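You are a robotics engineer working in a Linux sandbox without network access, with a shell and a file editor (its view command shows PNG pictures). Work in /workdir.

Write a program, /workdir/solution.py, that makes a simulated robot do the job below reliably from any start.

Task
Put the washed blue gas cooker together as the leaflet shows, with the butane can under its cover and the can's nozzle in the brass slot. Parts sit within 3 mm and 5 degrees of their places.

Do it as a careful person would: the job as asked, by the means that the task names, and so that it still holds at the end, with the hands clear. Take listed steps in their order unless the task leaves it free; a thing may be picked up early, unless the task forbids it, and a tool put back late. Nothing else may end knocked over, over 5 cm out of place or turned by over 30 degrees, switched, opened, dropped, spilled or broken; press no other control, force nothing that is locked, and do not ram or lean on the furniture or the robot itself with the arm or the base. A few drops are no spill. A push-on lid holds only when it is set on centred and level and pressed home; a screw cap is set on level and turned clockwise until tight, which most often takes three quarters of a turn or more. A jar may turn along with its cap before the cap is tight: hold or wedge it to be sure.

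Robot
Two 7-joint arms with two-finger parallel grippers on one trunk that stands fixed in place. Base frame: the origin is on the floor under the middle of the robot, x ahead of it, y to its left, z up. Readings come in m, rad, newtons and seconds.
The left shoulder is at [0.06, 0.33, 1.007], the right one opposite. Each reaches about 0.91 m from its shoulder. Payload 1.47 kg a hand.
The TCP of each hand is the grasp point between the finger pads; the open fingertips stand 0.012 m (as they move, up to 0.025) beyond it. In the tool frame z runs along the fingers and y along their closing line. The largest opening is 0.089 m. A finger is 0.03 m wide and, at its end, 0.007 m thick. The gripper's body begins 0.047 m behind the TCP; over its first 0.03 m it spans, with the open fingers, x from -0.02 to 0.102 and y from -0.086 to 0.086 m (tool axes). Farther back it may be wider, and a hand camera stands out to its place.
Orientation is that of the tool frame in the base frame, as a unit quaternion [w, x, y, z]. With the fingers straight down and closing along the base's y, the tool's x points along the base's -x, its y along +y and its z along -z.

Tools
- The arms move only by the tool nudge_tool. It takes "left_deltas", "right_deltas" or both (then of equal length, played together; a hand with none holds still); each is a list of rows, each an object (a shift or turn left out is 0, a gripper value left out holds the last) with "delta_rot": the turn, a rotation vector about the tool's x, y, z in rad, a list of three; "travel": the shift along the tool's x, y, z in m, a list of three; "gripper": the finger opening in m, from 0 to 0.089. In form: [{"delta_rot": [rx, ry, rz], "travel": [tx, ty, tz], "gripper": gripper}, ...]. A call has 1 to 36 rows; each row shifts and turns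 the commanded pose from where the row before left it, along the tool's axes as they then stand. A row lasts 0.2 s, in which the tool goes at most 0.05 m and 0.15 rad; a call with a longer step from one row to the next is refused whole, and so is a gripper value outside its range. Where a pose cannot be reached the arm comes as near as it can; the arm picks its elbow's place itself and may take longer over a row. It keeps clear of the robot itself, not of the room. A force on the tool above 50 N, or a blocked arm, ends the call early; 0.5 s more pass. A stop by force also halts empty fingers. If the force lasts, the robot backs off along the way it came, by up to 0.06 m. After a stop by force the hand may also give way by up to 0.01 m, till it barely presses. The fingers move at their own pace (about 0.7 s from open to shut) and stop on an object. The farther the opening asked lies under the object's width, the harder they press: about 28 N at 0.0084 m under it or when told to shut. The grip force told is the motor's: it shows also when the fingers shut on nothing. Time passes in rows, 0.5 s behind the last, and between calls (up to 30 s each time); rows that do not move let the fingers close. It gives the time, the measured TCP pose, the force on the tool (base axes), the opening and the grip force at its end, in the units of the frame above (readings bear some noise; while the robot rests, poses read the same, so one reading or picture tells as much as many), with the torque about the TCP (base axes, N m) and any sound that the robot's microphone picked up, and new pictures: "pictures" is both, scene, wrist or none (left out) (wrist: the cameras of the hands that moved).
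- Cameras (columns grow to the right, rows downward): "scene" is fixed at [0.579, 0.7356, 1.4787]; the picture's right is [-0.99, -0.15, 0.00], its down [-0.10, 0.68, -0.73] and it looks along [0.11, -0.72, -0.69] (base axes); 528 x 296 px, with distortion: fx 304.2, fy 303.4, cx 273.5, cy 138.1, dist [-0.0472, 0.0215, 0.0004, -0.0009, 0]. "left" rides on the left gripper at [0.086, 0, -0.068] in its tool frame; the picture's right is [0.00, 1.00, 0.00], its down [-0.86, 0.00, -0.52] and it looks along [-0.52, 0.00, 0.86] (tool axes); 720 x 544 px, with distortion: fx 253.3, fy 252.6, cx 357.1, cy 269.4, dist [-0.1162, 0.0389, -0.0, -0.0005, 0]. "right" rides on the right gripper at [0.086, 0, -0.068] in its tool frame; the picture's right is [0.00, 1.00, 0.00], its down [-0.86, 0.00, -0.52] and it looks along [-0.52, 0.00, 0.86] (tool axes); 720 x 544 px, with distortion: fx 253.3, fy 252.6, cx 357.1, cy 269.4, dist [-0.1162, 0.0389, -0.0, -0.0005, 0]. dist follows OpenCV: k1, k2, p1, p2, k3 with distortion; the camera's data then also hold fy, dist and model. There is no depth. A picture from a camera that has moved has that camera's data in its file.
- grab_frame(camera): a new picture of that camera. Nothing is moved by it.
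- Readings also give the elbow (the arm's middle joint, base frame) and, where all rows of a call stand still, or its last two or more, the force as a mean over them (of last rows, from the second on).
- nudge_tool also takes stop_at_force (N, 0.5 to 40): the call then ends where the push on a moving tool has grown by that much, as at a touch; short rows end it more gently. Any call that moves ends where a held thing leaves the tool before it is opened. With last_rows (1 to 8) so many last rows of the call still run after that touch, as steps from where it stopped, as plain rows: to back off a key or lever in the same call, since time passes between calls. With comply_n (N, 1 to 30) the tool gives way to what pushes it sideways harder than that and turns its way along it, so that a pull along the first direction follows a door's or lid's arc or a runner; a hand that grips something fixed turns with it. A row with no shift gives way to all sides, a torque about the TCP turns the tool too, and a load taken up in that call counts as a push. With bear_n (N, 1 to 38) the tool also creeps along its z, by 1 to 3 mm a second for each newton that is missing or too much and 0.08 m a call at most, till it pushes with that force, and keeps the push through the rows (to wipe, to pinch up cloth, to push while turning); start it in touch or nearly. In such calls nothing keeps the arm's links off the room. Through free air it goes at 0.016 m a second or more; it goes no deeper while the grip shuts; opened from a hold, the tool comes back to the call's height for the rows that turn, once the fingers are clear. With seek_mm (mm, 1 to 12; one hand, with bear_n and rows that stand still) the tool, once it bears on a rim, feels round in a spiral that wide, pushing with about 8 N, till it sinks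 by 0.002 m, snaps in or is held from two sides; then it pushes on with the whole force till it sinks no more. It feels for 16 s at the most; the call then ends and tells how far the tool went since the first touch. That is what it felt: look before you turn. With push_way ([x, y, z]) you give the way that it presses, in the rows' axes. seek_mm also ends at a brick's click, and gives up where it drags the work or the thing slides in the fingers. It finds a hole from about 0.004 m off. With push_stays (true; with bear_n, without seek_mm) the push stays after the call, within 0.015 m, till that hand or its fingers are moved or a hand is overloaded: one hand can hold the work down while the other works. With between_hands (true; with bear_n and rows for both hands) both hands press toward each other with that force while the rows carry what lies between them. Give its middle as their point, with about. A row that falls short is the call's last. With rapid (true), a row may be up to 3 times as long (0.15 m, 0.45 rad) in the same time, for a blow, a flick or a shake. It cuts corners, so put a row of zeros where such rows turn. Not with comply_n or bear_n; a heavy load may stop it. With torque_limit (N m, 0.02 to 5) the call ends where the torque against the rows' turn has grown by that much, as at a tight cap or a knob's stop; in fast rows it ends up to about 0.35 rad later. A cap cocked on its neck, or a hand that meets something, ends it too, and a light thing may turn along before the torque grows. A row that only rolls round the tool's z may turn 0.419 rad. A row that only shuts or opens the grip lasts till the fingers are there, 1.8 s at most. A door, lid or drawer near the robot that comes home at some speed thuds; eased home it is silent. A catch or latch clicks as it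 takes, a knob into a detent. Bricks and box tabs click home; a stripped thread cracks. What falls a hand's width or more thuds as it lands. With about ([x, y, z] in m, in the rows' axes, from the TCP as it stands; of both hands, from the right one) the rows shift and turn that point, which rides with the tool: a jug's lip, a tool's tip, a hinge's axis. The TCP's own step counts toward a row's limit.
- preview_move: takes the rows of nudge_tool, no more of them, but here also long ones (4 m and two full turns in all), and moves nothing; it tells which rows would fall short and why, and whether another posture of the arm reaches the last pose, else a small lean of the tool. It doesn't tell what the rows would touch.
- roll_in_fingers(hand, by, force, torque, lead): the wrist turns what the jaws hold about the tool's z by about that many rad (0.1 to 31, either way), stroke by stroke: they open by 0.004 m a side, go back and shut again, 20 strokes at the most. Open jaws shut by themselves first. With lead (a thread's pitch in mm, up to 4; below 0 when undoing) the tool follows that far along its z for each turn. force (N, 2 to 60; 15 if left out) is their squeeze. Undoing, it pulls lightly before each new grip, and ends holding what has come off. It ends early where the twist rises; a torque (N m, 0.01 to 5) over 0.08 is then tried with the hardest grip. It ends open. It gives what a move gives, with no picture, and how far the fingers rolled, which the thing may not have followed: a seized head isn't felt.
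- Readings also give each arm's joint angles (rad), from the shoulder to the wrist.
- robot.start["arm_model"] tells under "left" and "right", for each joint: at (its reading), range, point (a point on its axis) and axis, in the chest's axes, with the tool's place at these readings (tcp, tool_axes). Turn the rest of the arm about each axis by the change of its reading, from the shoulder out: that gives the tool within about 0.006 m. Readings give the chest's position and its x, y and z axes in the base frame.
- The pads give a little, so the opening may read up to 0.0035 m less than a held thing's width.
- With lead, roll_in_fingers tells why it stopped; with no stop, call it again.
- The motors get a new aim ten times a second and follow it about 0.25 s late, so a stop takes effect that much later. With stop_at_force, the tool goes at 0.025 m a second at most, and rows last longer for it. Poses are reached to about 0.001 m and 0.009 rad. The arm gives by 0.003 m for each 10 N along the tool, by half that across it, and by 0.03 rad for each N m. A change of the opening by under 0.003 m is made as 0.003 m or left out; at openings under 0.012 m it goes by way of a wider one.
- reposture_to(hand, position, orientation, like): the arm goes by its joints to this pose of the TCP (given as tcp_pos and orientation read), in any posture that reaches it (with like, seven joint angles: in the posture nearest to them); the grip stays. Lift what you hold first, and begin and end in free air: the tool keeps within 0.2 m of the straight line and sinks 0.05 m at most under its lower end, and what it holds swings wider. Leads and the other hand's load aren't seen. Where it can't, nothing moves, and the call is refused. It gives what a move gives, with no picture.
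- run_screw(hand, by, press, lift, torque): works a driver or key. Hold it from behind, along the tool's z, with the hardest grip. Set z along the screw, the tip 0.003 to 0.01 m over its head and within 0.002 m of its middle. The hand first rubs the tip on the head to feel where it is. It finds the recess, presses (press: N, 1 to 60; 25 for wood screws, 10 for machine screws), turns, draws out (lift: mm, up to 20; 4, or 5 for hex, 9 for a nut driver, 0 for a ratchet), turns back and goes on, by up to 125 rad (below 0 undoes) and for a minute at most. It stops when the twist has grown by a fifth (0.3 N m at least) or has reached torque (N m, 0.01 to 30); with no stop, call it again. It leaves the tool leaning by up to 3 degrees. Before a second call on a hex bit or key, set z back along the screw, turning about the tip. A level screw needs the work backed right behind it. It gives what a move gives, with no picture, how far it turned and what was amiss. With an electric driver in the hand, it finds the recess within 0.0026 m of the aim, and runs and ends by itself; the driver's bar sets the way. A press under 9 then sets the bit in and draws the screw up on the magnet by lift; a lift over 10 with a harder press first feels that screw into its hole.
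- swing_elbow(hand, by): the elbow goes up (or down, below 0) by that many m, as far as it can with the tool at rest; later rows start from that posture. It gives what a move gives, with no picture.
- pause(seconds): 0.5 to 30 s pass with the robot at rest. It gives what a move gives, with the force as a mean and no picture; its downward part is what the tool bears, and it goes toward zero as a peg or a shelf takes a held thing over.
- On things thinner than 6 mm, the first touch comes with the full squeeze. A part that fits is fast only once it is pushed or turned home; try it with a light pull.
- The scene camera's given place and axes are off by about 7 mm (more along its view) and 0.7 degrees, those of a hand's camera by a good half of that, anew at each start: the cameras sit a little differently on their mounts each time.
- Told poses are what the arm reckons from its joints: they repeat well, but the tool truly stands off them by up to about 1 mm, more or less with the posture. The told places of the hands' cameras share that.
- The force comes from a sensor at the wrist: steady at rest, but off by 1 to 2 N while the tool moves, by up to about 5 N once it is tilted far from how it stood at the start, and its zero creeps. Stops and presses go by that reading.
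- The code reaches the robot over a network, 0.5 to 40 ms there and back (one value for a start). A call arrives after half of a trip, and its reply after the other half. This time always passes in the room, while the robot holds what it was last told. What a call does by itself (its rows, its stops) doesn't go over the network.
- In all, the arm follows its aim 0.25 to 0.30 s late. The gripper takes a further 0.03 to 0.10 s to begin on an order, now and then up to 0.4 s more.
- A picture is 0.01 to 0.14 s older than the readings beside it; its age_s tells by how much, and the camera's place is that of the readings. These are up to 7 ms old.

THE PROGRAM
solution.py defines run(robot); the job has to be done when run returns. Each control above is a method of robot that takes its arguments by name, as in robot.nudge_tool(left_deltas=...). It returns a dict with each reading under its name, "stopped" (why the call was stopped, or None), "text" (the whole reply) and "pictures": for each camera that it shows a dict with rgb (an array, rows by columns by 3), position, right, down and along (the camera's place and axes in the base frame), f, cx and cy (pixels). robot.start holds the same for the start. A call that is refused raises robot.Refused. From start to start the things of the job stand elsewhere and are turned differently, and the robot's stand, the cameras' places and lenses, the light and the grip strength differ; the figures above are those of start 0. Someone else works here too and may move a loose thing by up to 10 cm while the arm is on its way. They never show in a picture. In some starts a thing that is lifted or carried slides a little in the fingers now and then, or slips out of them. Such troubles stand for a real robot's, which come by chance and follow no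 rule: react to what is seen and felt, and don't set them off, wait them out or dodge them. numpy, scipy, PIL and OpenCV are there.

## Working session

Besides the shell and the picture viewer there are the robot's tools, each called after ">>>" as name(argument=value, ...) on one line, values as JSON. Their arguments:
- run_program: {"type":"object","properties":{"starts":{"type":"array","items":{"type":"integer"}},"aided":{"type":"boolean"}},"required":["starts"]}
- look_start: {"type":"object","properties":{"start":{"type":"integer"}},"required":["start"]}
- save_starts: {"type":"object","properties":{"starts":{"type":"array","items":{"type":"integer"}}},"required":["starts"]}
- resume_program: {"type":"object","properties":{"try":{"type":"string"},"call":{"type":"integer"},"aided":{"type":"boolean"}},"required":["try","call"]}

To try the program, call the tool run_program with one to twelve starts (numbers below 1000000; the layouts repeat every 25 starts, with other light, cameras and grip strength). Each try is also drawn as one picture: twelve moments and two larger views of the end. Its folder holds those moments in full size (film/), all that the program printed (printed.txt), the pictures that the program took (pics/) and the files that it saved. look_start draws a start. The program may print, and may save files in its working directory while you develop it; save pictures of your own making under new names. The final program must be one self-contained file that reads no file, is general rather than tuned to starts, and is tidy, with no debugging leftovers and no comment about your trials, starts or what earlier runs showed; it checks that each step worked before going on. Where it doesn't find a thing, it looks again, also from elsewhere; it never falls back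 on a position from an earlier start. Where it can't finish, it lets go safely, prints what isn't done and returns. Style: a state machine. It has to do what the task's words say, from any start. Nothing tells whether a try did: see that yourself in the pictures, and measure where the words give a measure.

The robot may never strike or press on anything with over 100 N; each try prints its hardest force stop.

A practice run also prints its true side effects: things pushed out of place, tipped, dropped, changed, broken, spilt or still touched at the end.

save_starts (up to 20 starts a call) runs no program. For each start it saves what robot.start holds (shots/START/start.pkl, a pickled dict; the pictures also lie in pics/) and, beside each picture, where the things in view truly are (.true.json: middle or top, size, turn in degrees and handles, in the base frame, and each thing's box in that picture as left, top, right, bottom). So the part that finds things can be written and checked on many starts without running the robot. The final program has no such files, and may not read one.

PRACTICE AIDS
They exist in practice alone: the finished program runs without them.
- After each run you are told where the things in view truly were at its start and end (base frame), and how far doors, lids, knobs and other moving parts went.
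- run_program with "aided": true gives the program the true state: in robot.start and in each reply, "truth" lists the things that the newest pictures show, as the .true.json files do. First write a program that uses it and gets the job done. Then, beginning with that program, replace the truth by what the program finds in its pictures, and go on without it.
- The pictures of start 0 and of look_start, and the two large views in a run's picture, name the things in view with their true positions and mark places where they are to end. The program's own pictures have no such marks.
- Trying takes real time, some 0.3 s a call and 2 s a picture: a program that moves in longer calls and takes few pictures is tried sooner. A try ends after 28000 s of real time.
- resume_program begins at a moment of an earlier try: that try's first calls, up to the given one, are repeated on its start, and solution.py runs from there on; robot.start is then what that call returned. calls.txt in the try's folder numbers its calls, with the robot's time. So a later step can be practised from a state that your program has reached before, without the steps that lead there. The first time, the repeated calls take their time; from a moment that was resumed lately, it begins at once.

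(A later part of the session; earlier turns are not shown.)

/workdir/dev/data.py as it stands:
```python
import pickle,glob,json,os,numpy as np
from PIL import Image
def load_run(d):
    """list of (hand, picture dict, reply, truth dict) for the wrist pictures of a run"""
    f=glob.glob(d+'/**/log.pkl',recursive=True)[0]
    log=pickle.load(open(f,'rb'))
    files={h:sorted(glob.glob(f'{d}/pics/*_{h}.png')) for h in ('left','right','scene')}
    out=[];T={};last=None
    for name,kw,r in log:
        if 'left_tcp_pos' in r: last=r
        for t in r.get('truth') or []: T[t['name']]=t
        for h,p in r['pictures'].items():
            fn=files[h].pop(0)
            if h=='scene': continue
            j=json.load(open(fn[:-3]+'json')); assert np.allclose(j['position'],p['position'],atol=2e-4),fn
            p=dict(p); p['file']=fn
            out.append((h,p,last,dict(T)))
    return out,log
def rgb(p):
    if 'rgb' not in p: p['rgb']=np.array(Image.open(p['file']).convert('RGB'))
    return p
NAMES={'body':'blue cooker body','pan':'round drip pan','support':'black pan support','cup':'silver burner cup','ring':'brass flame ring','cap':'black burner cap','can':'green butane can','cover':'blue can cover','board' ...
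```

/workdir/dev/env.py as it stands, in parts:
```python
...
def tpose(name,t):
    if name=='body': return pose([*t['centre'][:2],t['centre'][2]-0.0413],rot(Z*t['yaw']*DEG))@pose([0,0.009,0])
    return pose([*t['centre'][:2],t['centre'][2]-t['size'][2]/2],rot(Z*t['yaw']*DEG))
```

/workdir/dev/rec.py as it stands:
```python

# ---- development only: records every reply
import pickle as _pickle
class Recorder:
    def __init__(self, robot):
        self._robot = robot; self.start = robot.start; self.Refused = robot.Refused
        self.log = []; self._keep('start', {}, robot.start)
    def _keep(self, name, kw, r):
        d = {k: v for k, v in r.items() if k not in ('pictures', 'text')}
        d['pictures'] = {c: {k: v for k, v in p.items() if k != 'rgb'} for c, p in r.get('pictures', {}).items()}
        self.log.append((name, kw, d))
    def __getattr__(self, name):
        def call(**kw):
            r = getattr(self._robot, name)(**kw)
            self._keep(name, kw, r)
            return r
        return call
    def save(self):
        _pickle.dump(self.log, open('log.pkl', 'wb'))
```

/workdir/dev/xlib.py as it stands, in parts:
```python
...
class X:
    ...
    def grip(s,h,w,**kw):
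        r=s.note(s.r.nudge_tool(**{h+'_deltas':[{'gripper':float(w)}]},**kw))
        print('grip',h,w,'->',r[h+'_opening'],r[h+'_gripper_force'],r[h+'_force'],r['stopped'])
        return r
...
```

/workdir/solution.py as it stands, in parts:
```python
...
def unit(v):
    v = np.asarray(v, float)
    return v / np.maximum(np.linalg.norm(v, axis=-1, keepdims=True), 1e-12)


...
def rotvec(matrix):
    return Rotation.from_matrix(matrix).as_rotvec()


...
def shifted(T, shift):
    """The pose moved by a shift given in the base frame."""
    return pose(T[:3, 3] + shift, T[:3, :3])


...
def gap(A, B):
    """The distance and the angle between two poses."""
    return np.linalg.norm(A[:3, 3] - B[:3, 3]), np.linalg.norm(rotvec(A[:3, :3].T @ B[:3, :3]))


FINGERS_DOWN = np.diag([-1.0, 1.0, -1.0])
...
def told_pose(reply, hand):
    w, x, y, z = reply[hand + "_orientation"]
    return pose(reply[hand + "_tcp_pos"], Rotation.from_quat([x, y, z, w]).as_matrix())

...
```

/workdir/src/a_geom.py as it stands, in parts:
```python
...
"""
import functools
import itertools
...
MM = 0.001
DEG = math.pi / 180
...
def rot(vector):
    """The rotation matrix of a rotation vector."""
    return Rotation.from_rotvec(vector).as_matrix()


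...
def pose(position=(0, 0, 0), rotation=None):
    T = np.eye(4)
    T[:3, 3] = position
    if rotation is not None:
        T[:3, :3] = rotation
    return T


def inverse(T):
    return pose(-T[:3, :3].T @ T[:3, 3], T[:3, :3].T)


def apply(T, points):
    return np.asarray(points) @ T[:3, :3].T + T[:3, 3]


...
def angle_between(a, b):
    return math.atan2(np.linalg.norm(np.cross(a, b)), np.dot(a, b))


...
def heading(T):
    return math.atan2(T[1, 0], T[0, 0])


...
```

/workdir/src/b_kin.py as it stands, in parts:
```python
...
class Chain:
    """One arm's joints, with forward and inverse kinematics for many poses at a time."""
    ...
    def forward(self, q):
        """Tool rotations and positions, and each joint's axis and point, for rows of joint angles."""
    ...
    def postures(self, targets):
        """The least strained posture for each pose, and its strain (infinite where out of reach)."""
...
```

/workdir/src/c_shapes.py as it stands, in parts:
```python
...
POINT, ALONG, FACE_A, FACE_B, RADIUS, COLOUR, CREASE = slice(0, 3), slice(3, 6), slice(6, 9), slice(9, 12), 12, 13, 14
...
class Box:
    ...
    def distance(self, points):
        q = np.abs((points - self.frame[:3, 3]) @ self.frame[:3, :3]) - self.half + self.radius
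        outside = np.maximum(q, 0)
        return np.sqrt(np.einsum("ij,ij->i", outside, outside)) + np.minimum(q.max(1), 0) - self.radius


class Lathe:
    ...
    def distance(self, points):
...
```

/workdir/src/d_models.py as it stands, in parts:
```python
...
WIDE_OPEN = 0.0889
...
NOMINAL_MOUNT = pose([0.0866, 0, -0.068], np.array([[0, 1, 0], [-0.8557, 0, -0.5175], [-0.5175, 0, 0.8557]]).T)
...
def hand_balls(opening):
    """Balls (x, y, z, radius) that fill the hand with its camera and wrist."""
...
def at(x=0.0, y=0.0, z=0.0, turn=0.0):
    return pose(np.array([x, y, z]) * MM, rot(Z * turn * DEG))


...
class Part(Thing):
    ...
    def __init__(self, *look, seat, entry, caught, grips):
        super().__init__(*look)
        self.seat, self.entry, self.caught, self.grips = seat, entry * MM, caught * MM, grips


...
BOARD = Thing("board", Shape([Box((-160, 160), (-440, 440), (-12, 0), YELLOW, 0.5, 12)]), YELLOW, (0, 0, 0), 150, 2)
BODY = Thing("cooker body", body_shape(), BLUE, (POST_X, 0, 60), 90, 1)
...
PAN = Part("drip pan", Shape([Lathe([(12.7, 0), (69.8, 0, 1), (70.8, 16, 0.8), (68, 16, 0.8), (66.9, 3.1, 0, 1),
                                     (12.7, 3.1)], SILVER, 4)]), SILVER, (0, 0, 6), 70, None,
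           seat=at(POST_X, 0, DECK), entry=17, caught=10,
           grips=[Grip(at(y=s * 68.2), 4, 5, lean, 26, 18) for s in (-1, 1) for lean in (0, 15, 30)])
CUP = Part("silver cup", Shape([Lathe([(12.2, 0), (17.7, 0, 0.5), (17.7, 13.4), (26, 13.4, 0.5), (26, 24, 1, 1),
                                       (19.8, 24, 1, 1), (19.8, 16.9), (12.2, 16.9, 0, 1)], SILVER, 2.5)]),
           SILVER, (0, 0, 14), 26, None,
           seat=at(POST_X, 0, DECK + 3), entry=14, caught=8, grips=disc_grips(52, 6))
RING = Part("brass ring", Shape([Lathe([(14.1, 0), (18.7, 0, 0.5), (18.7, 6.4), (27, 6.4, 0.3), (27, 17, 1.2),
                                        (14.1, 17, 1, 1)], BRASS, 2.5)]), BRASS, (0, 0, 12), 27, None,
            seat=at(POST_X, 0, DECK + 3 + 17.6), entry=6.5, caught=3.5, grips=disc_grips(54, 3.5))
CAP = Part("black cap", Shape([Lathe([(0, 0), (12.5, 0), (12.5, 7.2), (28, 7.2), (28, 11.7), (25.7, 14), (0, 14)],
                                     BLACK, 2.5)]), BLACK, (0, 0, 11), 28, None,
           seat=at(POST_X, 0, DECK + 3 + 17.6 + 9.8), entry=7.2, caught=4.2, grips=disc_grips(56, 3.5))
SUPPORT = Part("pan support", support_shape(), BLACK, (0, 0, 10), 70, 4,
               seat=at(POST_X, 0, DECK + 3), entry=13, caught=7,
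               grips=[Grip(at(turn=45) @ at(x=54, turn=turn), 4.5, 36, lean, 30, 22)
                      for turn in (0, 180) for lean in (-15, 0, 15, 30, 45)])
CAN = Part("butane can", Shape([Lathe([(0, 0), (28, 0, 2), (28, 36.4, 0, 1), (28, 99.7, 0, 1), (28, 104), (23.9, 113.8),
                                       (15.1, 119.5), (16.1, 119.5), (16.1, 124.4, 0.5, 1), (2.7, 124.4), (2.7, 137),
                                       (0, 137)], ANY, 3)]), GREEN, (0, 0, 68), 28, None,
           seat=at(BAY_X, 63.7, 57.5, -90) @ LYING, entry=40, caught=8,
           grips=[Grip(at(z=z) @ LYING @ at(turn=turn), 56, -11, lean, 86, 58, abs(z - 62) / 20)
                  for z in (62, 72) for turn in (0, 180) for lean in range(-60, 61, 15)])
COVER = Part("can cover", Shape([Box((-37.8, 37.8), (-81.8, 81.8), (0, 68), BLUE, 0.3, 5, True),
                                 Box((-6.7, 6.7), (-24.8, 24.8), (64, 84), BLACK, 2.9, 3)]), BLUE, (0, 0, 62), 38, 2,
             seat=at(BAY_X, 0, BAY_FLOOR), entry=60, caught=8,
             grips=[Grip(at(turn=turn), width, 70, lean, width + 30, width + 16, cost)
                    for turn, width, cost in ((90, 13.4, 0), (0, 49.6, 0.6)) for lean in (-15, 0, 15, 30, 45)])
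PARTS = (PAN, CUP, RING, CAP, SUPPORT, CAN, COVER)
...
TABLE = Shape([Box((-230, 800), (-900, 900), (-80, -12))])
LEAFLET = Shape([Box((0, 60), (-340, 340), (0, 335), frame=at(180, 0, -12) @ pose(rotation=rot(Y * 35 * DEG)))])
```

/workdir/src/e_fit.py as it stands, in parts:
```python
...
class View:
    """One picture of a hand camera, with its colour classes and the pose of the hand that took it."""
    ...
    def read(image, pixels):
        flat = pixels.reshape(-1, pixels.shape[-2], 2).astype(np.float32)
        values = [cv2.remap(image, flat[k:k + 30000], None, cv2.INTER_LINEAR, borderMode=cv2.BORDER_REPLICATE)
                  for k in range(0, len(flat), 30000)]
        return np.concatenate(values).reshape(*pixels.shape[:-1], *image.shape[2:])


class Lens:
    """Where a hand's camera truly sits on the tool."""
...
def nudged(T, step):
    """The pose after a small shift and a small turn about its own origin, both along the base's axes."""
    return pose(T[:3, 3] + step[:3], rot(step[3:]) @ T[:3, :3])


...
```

```bash
cd /workdir && cat > src/g_plan.py <<'E'

# ---------------------------------------------------------------------------------------------- planning

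STANDOFF = 70 * MM
HOVER = 14 * MM
Obstacle = collections.namedtuple("Obstacle", "shape pose margin worry")
Transfer = collections.namedtuple("Transfer", "cost hand grip pick spot")


class World:
    """Where the things are, and which parts sit on the cooker."""

    def __init__(self, poses=(), seated=()):
        self.poses, self.seated = dict(poses), list(seated)

    def seat(self, part):
        return self.poses[BODY] @ part.seat

    def move_body(self, T):
        change = T @ inverse(self.poses[BODY])
        for thing in (BODY, *self.seated):
            self.poses[thing] = change @ self.poses[thing]

    def with_part(self, part, T, seated=False):
        """A copy of the world in which the part lies elsewhere."""
        return World({**self.poses, part: T}, self.seated + [part] * seated)

    def others(self, *things):
        """The shapes and poses that may hide the given things."""
        return [(t.shape, T) for t, T in self.poses.items() if t not in things and t is not BOARD]

    def obstacles(self, *without):
        board = self.poses[BOARD]
        found = [Obstacle(BOARD.shape, board, MM, 0), Obstacle(TABLE, board, MM, 0), Obstacle(LEAFLET, board, 5 * MM, 2)]
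        for thing, T in self.poses.items():
            if thing is not BOARD and thing not in without:
                fixed = thing is BODY or thing in self.seated
                found.append(Obstacle(thing.shape, T, 0.2 * MM if fixed else 2.5 * MM, 0.5 if fixed else 2))
        return found


def room(obstacles, spheres, far=0.03):
    """For each set of balls (sets by balls by x, y, z, radius), the room left to each obstacle."""
    points, radii = spheres[..., :3].reshape(-1, 3), spheres[..., 3].ravel()
    least = np.full((len(spheres), len(obstacles)), far)
    for k, (shape, T, _, _) in enumerate(obstacles):
        local = apply(inverse(T), points)
        near = np.flatnonzero((np.abs(local - shape.middle) - (shape.high - shape.low) / 2).max(1) < far + radii)
        if len(near):
            np.minimum.at(least[:, k], near // spheres.shape[1], shape.distance(local[near]) - radii[near])
    return least


def carried(poses, spheres):
    """The balls as they stand at each of the poses."""
    points = np.einsum("nij,pj->npi", poses[:, :3, :3], spheres[:, :3]) + poses[:, None, :3, 3]
    return np.concatenate([points, np.broadcast_to(spheres[:, 3:], (*points.shape[:2], 1))], 2)


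def part_balls(part, held):
    """Points all over a held part, in the tool's frame."""
    rows = part.shape.edges[::2]
    return np.c_[apply(held, rows[:, POINT]), rows[:, RADIUS]]


def crowding(obstacles, spheres):
    """A cost for each set of balls: infinite where they touch something, nought where they have room."""
    spare = room(obstacles, spheres) - [o.margin for o in obstacles]
    cost = (np.clip(1 - spare / (10 * MM), 0, 1) ** 2 * [o.worry for o in obstacles]).sum(1)
    return np.where((spare < 0).any(1), np.inf, cost)


def moved(poses, shifts):
    poses = np.array(poses)
    poses[:, :3, 3] += shifts
    return poses


class Planner:
    """Chooses hands, grips and paths that are in reach and keep the hand off everything."""

    def __init__(self, chains):
        self.chains = chains

    def effort(self, hand, tools, obstacles):
        """The strain of each tool pose; infinite where it is out of reach or the forearm would hit something."""
        chain = self.chains[hand]
        cost = np.full(len(tools), np.inf)
        near = np.flatnonzero(np.linalg.norm(tools[:, :3, 3] - 0.2 * tools[:, :3, 2] - chain.shoulder, axis=1) < 0.76)
        if len(near):
            q, cost[near] = chain.postures(tools[near])
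            joints = chain.forward(q)[3]
            forearm = joints[:, 3, None] + (joints[:, 5] - joints[:, 3])[:, None] * np.linspace(0, 1, 5)[:, None]
            cost[near] += crowding(obstacles, np.concatenate([forearm, np.full((len(q), 5, 1), 0.07)], 2))
        return cost

    def strokes(self, hand, tools, shifts, openings, obstacles):
        """The cost of each straight stroke from a tool pose by its shift.  The fingers go from the first of their
        two openings to the second before the stroke."""
        cost = np.zeros(len(tools))
        for end in (0, 1):
            live = np.flatnonzero(np.isfinite(cost))
            cost[live] += self.effort(hand, moved(tools[live], shifts[live] * end), obstacles) / 2
        worst = np.zeros(len(tools))
        for pair in {tuple(row) for row in openings}:
            for opening, share in ((pair[0], 0), (pair[1], 0), (pair[1], 0.25), (pair[1], 0.6), (pair[1], 1)):
                live = np.flatnonzero(np.isfinite(cost + worst) & (openings == pair).all(1))
                if len(live):
                    spheres = carried(moved(tools[live], shifts[live] * share), hand_balls(opening))
                    worst[live] = np.maximum(worst[live], crowding(obstacles, spheres))
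        return cost + worst

    def picks(self, world, hand, part, grips):
        """Tool poses and costs, grips by turns, for taking the part where it lies."""
        T = world.poses[part]
        tools = np.array([T @ part.turns @ grip.tool for grip in grips])
        openings = np.repeat([(grip.width, grip.wide) for grip in grips], len(part.turns), 0)
        flat = tools.reshape(-1, 4, 4)
        cost = self.strokes(hand, flat, -STANDOFF * flat[:, :3, 2], openings, world.obstacles(part))
        live = np.flatnonzero(np.isfinite(cost))
        cost[live] += self.effort(hand, moved(flat[live], 0.04 * Z), world.obstacles(part)) / 4
        return tools, cost.reshape(len(grips), -1)

    def places(self, world, hand, part, grips, spot, holds=None):
        """Tool poses and costs, grips by turns, for putting the part on the spot, or on its seat if that is None."""
        goal = world.seat(part) if spot is None else spot
        tools = np.array([goal @ part.turns @ tool for tool in holds or [grip.tool for grip in grips]])
        openings = np.repeat([(grip.width, grip.loose) for grip in grips], len(part.turns), 0)
        flat = tools.reshape(-1, 4, 4)
        rise = np.tile(Z * max(part.entry + HOVER, 0.04), (len(flat), 1))
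        return tools, self.strokes(hand, flat, rise, openings, world.obstacles(part)).reshape(len(grips), -1)

    def transfer(self, world, part, spot=None, shunned=()):
        """The best way to take the part to the spot, or to its seat, in one go; None if there is none."""
        best = None
        for hand in self.chains:
            grips = [grip for grip in part.grips if grip.fits]
            tools, taking = self.picks(world, hand, part, grips)
            for earlier in shunned:
                taking += 1.5 * (np.abs(tools[..., :3, :3] - earlier[:3, :3]).max((2, 3)) < 0.5)
            live = np.flatnonzero(np.isfinite(taking.min(1)))
            if len(live):
                putting = self.places(world, hand, part, [grips[k] for k in live], spot)[1].min(1)
                total = taking.min(1)[live] + putting + [grips[k].cost for k in live]
                k = live[total.argmin()]
                if total.min() < (best.cost if best else np.inf):
                    best = Transfer(total.min(), hand, grips[k], tools[k, taking[k].argmin()], spot)
        return best
E
sed -i 's/^import functools/import collections\nimport functools/' src/a_geom.py
python3 - <<'E'
s=open('/workdir/src/d_models.py').read()
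s=s.replace("""        self.seat, self.entry, self.caught, self.grips = seat, entry * MM, caught * MM, grips
""","""        self.seat, self.entry, self.caught = seat, entry * MM, caught * MM
        self.grips = [grip for grip in grips if self.fits(grip)]

    def fits(self, grip):
        spheres = hand_balls(grip.wide)
        return (self.shape.distance(apply(grip.tool, spheres[:, :3])) - spheres[:, 3]).min() > 1.5 * MM
""")
open('/workdir/src/d_models.py','w').write(s)
s=open('/workdir/src/g_plan.py').read()
s=s.replace("[grip for grip in part.grips if grip.fits]","part.grips")
open('/workdir/src/g_plan.py','w').write(s)
E
cat > dev/lib.py <<'E'
import sys,time,os; sys.path.insert(0,'dev')
os.environ.setdefault('OMP_NUM_THREADS','1'); os.environ.setdefault('OPENBLAS_NUM_THREADS','1')
from data import *
for f in sorted(glob.glob('src/*.py')): exec(compile(open(f).read(),f,'exec'))
np.set_printoptions(precision=3,suppress=True,linewidth=170)
exec(open('dev/env.py').read().split("linewidth=170)\n")[1])
KEY={'body':BODY,'pan':PAN,'cup':CUP,'ring':RING,'cap':CAP,'support':SUPPORT,'can':CAN,'cover':COVER,'board':BOARD}
def truth_world(s):
    T={}
    for f in glob.glob(f'shots/{s}/pics/*.true.json'):
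        for t in json.load(open(f))['things']: T[t['name']]=t
    W=World()
    for k,th in KEY.items():
        t=T.get(NAMES[k])
        if t is None or k=='board': continue
        W.poses[th]=tpose(k,t)
        if k in('cup','ring','cap') and t['tilt']>5:
            R=rot(Y*-t['tilt']*DEG); W.poses[th]=pose(np.array(t['centre'])-R@Z*t['size'][2]/2,R)
    b=T.get(NAMES['board']); xy=b['centre'][:2] if b else {1:(.71,.09),6:(.66,.04),9:(.66,-.06),17:(.71,-.01)}.get(s,W.poses[BODY][:2,3])
    W.poses[BOARD]=pose([*xy,0.752])
    return W
def start_of(s): return pickle.load(open(f'shots/{s}/start.pkl','rb'))
E
cat > dev/p1.py <<'E'
exec(open('dev/lib.py').read())
print({p.name:len(p.grips) for p in PARTS})
for s in map(int,sys.argv[1:]):
    st=start_of(s); pl=Planner({h:Chain(st,h) for h in ('left','right')}); W=truth_world(s); out=[];t0=time.time()
    for p in PARTS:
        if p in W.poses:
            tr=pl.transfer(W,p)
            if tr: out.append(f"{p.name[-5:]}:{tr.hand[0]}{tr.cost:.1f}/{angle_between(-tr.pick[:3,2],Z)/DEG:.0f}")
            else:
                pk=[pl.picks(W,h,p,p.grips)[1].min() for h in pl.chains]; pp=[pl.places(W,h,p,p.grips,None)[1].min() for h in pl.chains]
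                out.append(f"{p.name[-5:]}:NONE pick{np.round(pk,1)} put{np.round(pp,1)}")
        W=W.with_part(p,W.seat(p),True)
    print(s,round(heading(W.poses[BODY])/DEG),' '.join(out),f'{time.time()-t0:.0f}s',flush=True)
E
(python3 dev/p1.py $(seq 0 12) > /tmp/a.txt 2>&1 & python3 dev/p1.py $(seq 13 24) > /tmp/b.txt 2>&1; wait; cat /tmp/a.txt /tmp/b.txt)
```

```text
{'drip pan': 4, 'silver cup': 12, 'brass ring': 12, 'black cap': 12, 'pan support': 10, 'butane can': 30, 'can cover': 10}
0 -91 p pan:l0.2/15 r cup:l0.2/23  ring:l0.5/15 k cap:l0.5/15 pport:r0.0/0 e can:l0.6/60 cover:r0.0/0 4s
1 2 p pan:l0.2/15 r cup:l0.7/31  ring:l0.4/0 k cap:l0.5/13 pport:r0.1/15 e can:NONE pick[0. 0.] put[inf inf] cover:NONE pick[inf  0.] put[ 0. inf] 4s
2 -6 p pan:l0.2/15 r cup:l0.1/0  ring:l0.4/0 k cap:l0.5/0 pport:r0.0/0 e can:r0.5/60 cover:r0.0/0 6s
3 -91 p pan:l0.2/15 r cup:r0.1/0  ring:l0.4/0 k cap:l0.5/18 pport:r0.0/0 e can:l0.3/75 cover:r0.0/0 5s
4 88 p pan:l0.2/15 r cup:l0.2/15  ring:l0.5/15 k cap:l0.5/15 pport:r0.0/0 e can:l0.3/75 cover:r0.4/30 3s
5 -90 p pan:l0.2/15 r cup:r0.2/15  ring:r0.4/0 k cap:l0.5/15 pport:r0.0/0 e can:r0.3/75 cover:r0.0/0 5s
6 1 p pan:l0.2/15 r cup:l0.1/0  ring:l0.4/0 k cap:l0.5/0 pport:r0.0/0 e can:NONE pick[0. 0.] put[0.9 inf] cover:r1.0/30 5s
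7 -90 p pan:l0.2/15 r cup:r0.1/59  ring:l0.4/0 k cap:l0.5/0 pport:r0.0/0 e can:l0.3/75 cover:r0.0/0 5s
8 -90 p pan:l0.2/15 r cup:l0.1/0  ring:l0.4/0 k cap:l0.5/15 pport:r0.0/0 e can:r0.4/75 cover:r0.0/0 5s
9 22 p pan:l0.2/15 r cup:l0.1/0  ring:l0.5/13 k cap:l0.5/0 pport:r0.0/0 e can:r1.5/75 cover:r0.7/15 5s
10 -91 p pan:l0.2/15 r cup:r0.6/62  ring:l0.4/0 k cap:l0.5/0 pport:r0.0/0 e can:l0.5/60 cover:r0.0/0 5s
11 -91 p pan:l0.2/15 r cup:l0.1/0  ring:l0.4/0 k cap:l0.5/0 pport:r0.0/0 e can:r0.4/75 cover:r0.0/0 6s
12 176 p pan:l0.2/15 r cup:r0.1/28  ring:l0.5/15 k cap:l0.5/15 pport:r0.0/0 e can:l0.2/90 cover:r0.0/0 6s
{'drip pan': 4, 'silver cup': 12, 'brass ring': 12, 'black cap': 12, 'pan support': 10, 'butane can': 30, 'can cover': 10}
13 -90 p pan:l0.2/15 r cup:l0.2/15  ring:l0.4/0 k cap:l0.5/0 pport:r0.0/0 e can:r0.3/75 cover:r0.0/0 5s
14 -90 p pan:l0.2/15 r cup:r0.2/44  ring:l0.4/0 k cap:l1.0/61 pport:r0.0/0 e can:l0.5/60 cover:r0.0/0 4s
15 -14 p pan:l0.2/15 r cup:l0.1/0  ring:l0.4/0 k cap:l0.5/0 pport:r0.0/0 e can:r0.5/75 cover:r0.1/15 5s
16 87 p pan:l0.2/15 r cup:l0.1/0  ring:l0.5/15 k cap:l0.5/15 pport:r0.0/0 e can:l0.3/75 cover:r0.1/15 4s
17 -180 p pan:l0.2/15 r cup:r0.2/15  ring:l0.8/30 k cap:l0.8/30 pport:r0.4/30 e can:r0.3/75 cover:r0.0/0 4s
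18 -90 p pan:l0.2/15 r cup:l0.1/0  ring:l0.4/0 k cap:l0.5/0 pport:r0.0/0 e can:r0.6/60 cover:r0.0/0 5s
19 -92 p pan:l0.2/15 r cup:l0.1/0  ring:l0.4/0 k cap:l0.5/0 pport:r0.1/15 e can:l0.3/75 cover:r0.1/15 4s
20 -90 p pan:l0.2/15 r cup:l0.1/0  ring:l0.4/0 k cap:l0.5/14 pport:r0.0/0 e can:l0.3/75 cover:r0.0/0 5s
21 -90 p pan:r0.2/15 r cup:r0.1/59  ring:l0.7/17 k cap:l0.5/0 pport:r0.0/0 e can:l0.3/75 cover:r0.0/0 6s
22 -90 p pan:l0.2/15 r cup:r0.1/25  ring:l0.4/0 k cap:l0.5/0 pport:r0.0/0 e can:l0.5/60 cover:r0.0/0 6s
23 -90 p pan:r0.2/15 r cup:l0.1/0  ring:r0.4/0 k cap:l0.5/0 pport:r0.0/0 e can:r0.6/60 cover:r0.0/0 7s
24 -90 p pan:l0.2/15 r cup:r0.1/0  ring:l0.5/0 k cap:l0.5/15 pport:r0.0/0 e can:r0.6/60 cover:r0.0/0 6s
```

```bash
cd /workdir && sed -i 's/spheres\[:, 3\]).min() > 1.5 \* MM/spheres[:, 3]).min() > MM/' src/d_models.py && cat > src/h_arm.py <<'E'

# ------------------------------------------------------------------------------------------------ motion

FREE_STEP, LOADED_STEP, NEAR_STEP, TOUCH_STEP = 0.04, 0.025, 0.006, 0.0015


def line(start, end, step, turn=0.12):
    """Evenly spaced poses from start (left out) to end."""
    spin = rotvec(end[:3, :3] @ start[:3, :3].T)
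    shift = end[:3, 3] - start[:3, 3]
    count = int(max(1, np.ceil(np.linalg.norm(shift) / step - 1e-6), np.ceil(np.linalg.norm(spin) / turn)))
    return [nudged(start, np.r_[shift, spin] * k / count) for k in range(1, count + 1)]


class Arm:
    """One arm.  Its moves are relative, so it keeps track of the pose that it was last told to take."""

    def __init__(self, robot, hand):
        self.robot, self.hand, self.reply = robot, hand, robot.start
        self.aim = self.pose
        self.lens = Lens()

    @property
    def pose(self):
        return told_pose(self.reply, self.hand)

    @property
    def joints(self):
        return np.array(self.reply[self.hand + "_joint angles"])

    @property
    def opening(self):
        return float(self.reply[self.hand + "_opening"])

    @property
    def force(self):
        return np.array(self.reply.get(self.hand + "_mean force", self.reply[self.hand + "_force"]))

    def rows(self, path):
        steps = [inverse(a) @ b for a, b in zip([self.aim, *path], path)]
        return [{"travel": step[:3, 3].tolist(), "delta_rot": rotvec(step[:3, :3]).tolist()} for step in steps]

    def can_follow(self, path):
        stride = -(-len(path) // 36)
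        rows = self.rows(path[::-stride][::-1])
        return not self.robot.preview_move(**{self.hand + "_deltas": rows}).get(self.hand + " hand would fall short")

    def follow(self, path, opening=None, **options):
        """Moves through the poses, a row for each.  Returns why the arm stopped early, or None."""
        for k in range(0, len(path), 36):
            piece = path[k:k + 36]
            rows = self.rows(piece)
            if opening is not None:
                rows[0]["gripper"] = float(np.clip(opening, 0, WIDE_OPEN))
            self.reply = self.robot.nudge_tool(**{self.hand + "_deltas": rows}, **options)
            distance, angle = gap(self.pose, piece[-1])
            if self.reply["stopped"] or distance > 6 * MM or angle > 3 * DEG:
                self.aim = self.pose
                return self.reply["stopped"] or "fell short"
            self.aim = piece[-1]
        return None

    def move(self, goal, step, **options):
        return self.follow(line(self.aim, goal, step), **options)

    def shift(self, by, step, **options):
        return self.move(shifted(self.aim, by), step, **options)

    def set_fingers(self, opening):
        self.follow([self.aim], opening)
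        self.rest()

    def rest(self, **options):
        self.reply = self.robot.nudge_tool(**{self.hand + "_deltas": [{"travel": [0.0, 0.0, 0.0]}] * 2}, **options)

    def reposture(self, goal, joints):
        """Goes by the joints; False where the robot finds no way."""
        x, y, z, w = Rotation.from_matrix(goal[:3, :3]).as_quat()
        try:
            self.reply = self.robot.reposture_to(hand=self.hand, position=goal[:3, 3].tolist(),
                                                 orientation=[w, x, y, z], like=joints.tolist())
        except self.robot.Refused:
            return False
        arrived = not self.reply["stopped"] and gap(self.pose, goal)[0] < 6 * MM
        self.aim = goal if arrived else self.pose
        return arrived

    def look(self):
        self.rest(pictures="wrist")
        return View(self.reply["pictures"][self.hand], self.opening, self.lens)
E
cat >> src/g_plan.py <<'E'


def gaze(target, distance, azimuth, lean):
    """The tool pose from which the camera has the target in the clear part of its picture."""
    R = rot(Z * azimuth) @ rot(Y * lean) @ FINGERS_DOWN
    return pose(target - R @ (NOMINAL_MOUNT[:3, 3] + unit([-0.27, 0, 1]) * distance), R)
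E
cat > dev/s1.py <<'E'
def run(robot):
    robot=Recorder(robot)
    try: run2(robot)
    finally: robot.save()
def run2(robot):
    arms={h:Arm(robot,h) for h in ('left','right')}; ch={h:Chain(robot.start,h) for h in arms}
    def go(h,T):
        q,st=ch[h].postures([T]); ok=arms[h].reposture(T,q[0]); print(h,T[:3,3].round(3),st.round(2),ok,arms[h].joints.round(2),(arms[h].pose[:3,3]-T[:3,3]).round(4))
    park=lambda s: pose([0.33,s*0.47,1.10],rot(Z*(math.pi-s*0.5))@FINGERS_DOWN)
    go('right',park(-1))
    for h,s in (('left',1),('right',-1)):
        for y,az,lean in ((0.36,10,15),(0.02,-60,10),(0.16,50,20)):
            go(h,gaze(np.array([0.62,s*y,0.752]),0.33,(180+s*az)*DEG,lean*DEG)); arms[h].rest(pictures='wrist')
        go(h,park(s))
E
cat src/*.py dev/rec.py dev/s1.py > solution.py && python3 - <<'E'
import os; os.chdir('/workdir')
exec(open('dev/lib.py').read())
for s in range(25):
    st=start_of(s); print(s,st['left_tcp_pos'],st['right_tcp_pos'],np.round(st['chest position'],3),st['left_orientation'],st['right_orientation'])
ch=Chain(st,'left')
for y,az,lean in ((0.36,10,15),(0.02,-60,10),(0.16,50,20)):
    T=gaze(np.array([0.62,y,0.752]),0.33,(180+az)*DEG,lean*DEG); print(T[:3,3],ch.postures([T]))
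E
```

```text
0 [0.3739, 0.1157, 1.1066] [0.4072, -0.2199, 1.0906] [0.    0.    1.007] [0.0, 0.0, 1.0, 0.0] [0.001, 0.0, 1.0, 0.001]
1 [0.3728, 0.2744, 1.127] [0.4376, -0.1509, 1.0667] [-0.     0.     1.007] [0.0, 0.0, 1.0, 0.0] [0.0, 0.001, 1.0, -0.001]
2 [0.4497, 0.1098, 1.0579] [0.3305, -0.2101, 1.127] [ 0.    -0.     1.007] [0.0, 0.0, 1.0, 0.0] [0.0, 0.0, 1.0, 0.0]
3 [0.4339, 0.1615, 1.0266] [0.4197, -0.1955, 1.0833] [-0.     0.     1.007] [0.0, 0.0, 1.0, 0.0] [0.0, 0.0, 1.0, 0.0]
4 [0.3651, 0.1405, 1.0909] [0.4296, -0.1699, 1.018] [-0.     0.     1.007] [0.0, 0.0, 1.0, 0.0] [-0.001, -0.001, 1.0, 0.0]
5 [0.4592, 0.0598, 0.9963] [0.3893, -0.2503, 1.0716] [0.    0.    1.007] [0.0, 0.0, 1.0, 0.0] [0.0, 0.0, 1.0, 0.0]
6 [0.4141, 0.2064, 1.0914] [0.4447, -0.6744, 0.9971] [ 0.    -0.     1.007] [-0.001, 0.0, 1.0, 0.0] [0.0, 0.0, 1.0, 0.0]
7 [0.3706, 0.1269, 1.123] [0.4084, -0.218, 1.0468] [ 0.    -0.     1.007] [0.0, 0.0, 1.0, 0.0] [-0.001, 0.002, 1.0, -0.001]
8 [0.4429, 0.1348, 1.063] [0.389, -0.2501, 1.0914] [ 0.    -0.     1.007] [0.0, 0.0, 1.0, 0.0] [0.001, -0.001, 1.0, 0.0]
9 [0.372, 0.1234, 1.0969] [0.338, -0.1977, 1.1183] [-0.    -0.     1.007] [0.0, 0.0, 1.0, -0.001] [-0.001, 0.0, 1.0, 0.0]
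10 [0.4402, 0.1408, 1.0543] [0.437, -0.1537, 1.0348] [-0.    -0.     1.007] [-0.001, 0.001, 1.0, 0.0] [0.0, 0.001, 1.0, 0.0]
11 [0.4322, 0.1668, 1.0481] [0.4186, -0.1977, 1.019] [0.    0.    1.007] [0.0, 0.0, 1.0, 0.0] [0.0, -0.001, 1.0, -0.002]
12 [0.445, 0.1267, 1.0184] [0.3972, -0.2379, 1.0424] [0.    0.    1.007] [0.0, 0.0, 1.0, 0.0] [0.001, 0.0, 1.0, 0.0]
13 [0.4754, 0.3011, 1.0307] [0.3812, -0.0915, 1.1151] [ 0.    -0.     1.007] [0.0, 0.0, 1.0, 0.0] [0.001, 0.0, 1.0, 0.0]
14 [0.4351, 0.1578, 1.0541] [0.4055, -0.2217, 1.093] [-0.     0.     1.007] [0.0, 0.0, 1.0, 0.001] [0.0, 0.0, 1.0, 0.0]
15 [0.3321, 0.2075, 1.1268] [0.438, -0.1501, 1.0496] [-0.     0.     1.007] [0.0, 0.0, 1.0, 0.001] [0.0, 0.0, 1.0, 0.0]
16 [0.4451, 0.1256, 1.0588] [0.3869, -0.2539, 1.0535] [-0.    -0.     1.007] [0.0, -0.001, 1.0, 0.0] [0.0, 0.0, 1.0, 0.0]
17 [0.3786, 0.5725, 1.0684] [0.3908, -0.2484, 1.0881] [-0.     0.     1.007] [0.0, -0.001, 1.0, 0.0] [0.001, 0.001, 1.0, 0.0]
18 [0.3804, 0.0926, 1.108] [0.4768, -0.3142, 1.0253] [ 0.    -0.     1.007] [0.001, 0.0, 1.0, 0.0] [0.0, 0.0, 1.0, 0.002]
19 [0.4055, 0.2222, 1.0709] [0.4314, -0.168, 1.0462] [ 0.    -0.     1.007] [0.0, 0.0, 1.0, 0.0] [0.001, 0.001, 1.0, 0.0]
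20 [0.3666, 0.1372, 1.1067] [0.3907, -0.2481, 1.0927] [-0.     0.     1.007] [0.0, 0.0, 1.0, 0.0] [-0.001, -0.001, 1.0, -0.001]
21 [0.3719, 0.1226, 1.1045] [0.4182, -0.1972, 1.0263] [-0.     0.     1.007] [-0.001, 0.0, 1.0, 0.001] [0.0, 0.0, 1.0, 0.001]
22 [0.3672, 0.135, 1.1171] [0.4141, -0.2731, 1.1009] [-0.    -0.     1.007] [0.0, 0.0, 1.0, 0.0] [0.0, 0.0, 1.0, 0.0]
23 [0.3904, 0.028, 1.0755] [0.3698, -0.2778, 1.0879] [-0.     0.     1.007] [0.0, 0.0, 1.0, 0.0] [0.0, 0.0, 1.0, 0.0]
24 [0.4332, 0.1628, 1.0665] [0.3893, -0.2515, 1.0744] [-0.    -0.     1.007] [0.0, 0.0, 1.0, 0.0] [0.001, 0.001, 1.0, 0.001]
[0.556 0.349 0.994] (array([[-0.024, -0.109,  0.   ,  2.165, -0.053,  0.828,  0.182]]), array([0.]))
[0.598 0.058 0.999] (array([[ 0.433,  0.324,  0.   ,  1.574,  0.112,  1.103, -0.657]]), array([0.]))
[0.565 0.094 0.987] (array([[ 0.569,  0.239, -0.001,  1.725, -0.379,  1.158,  1.591]]), array([0.]))
```

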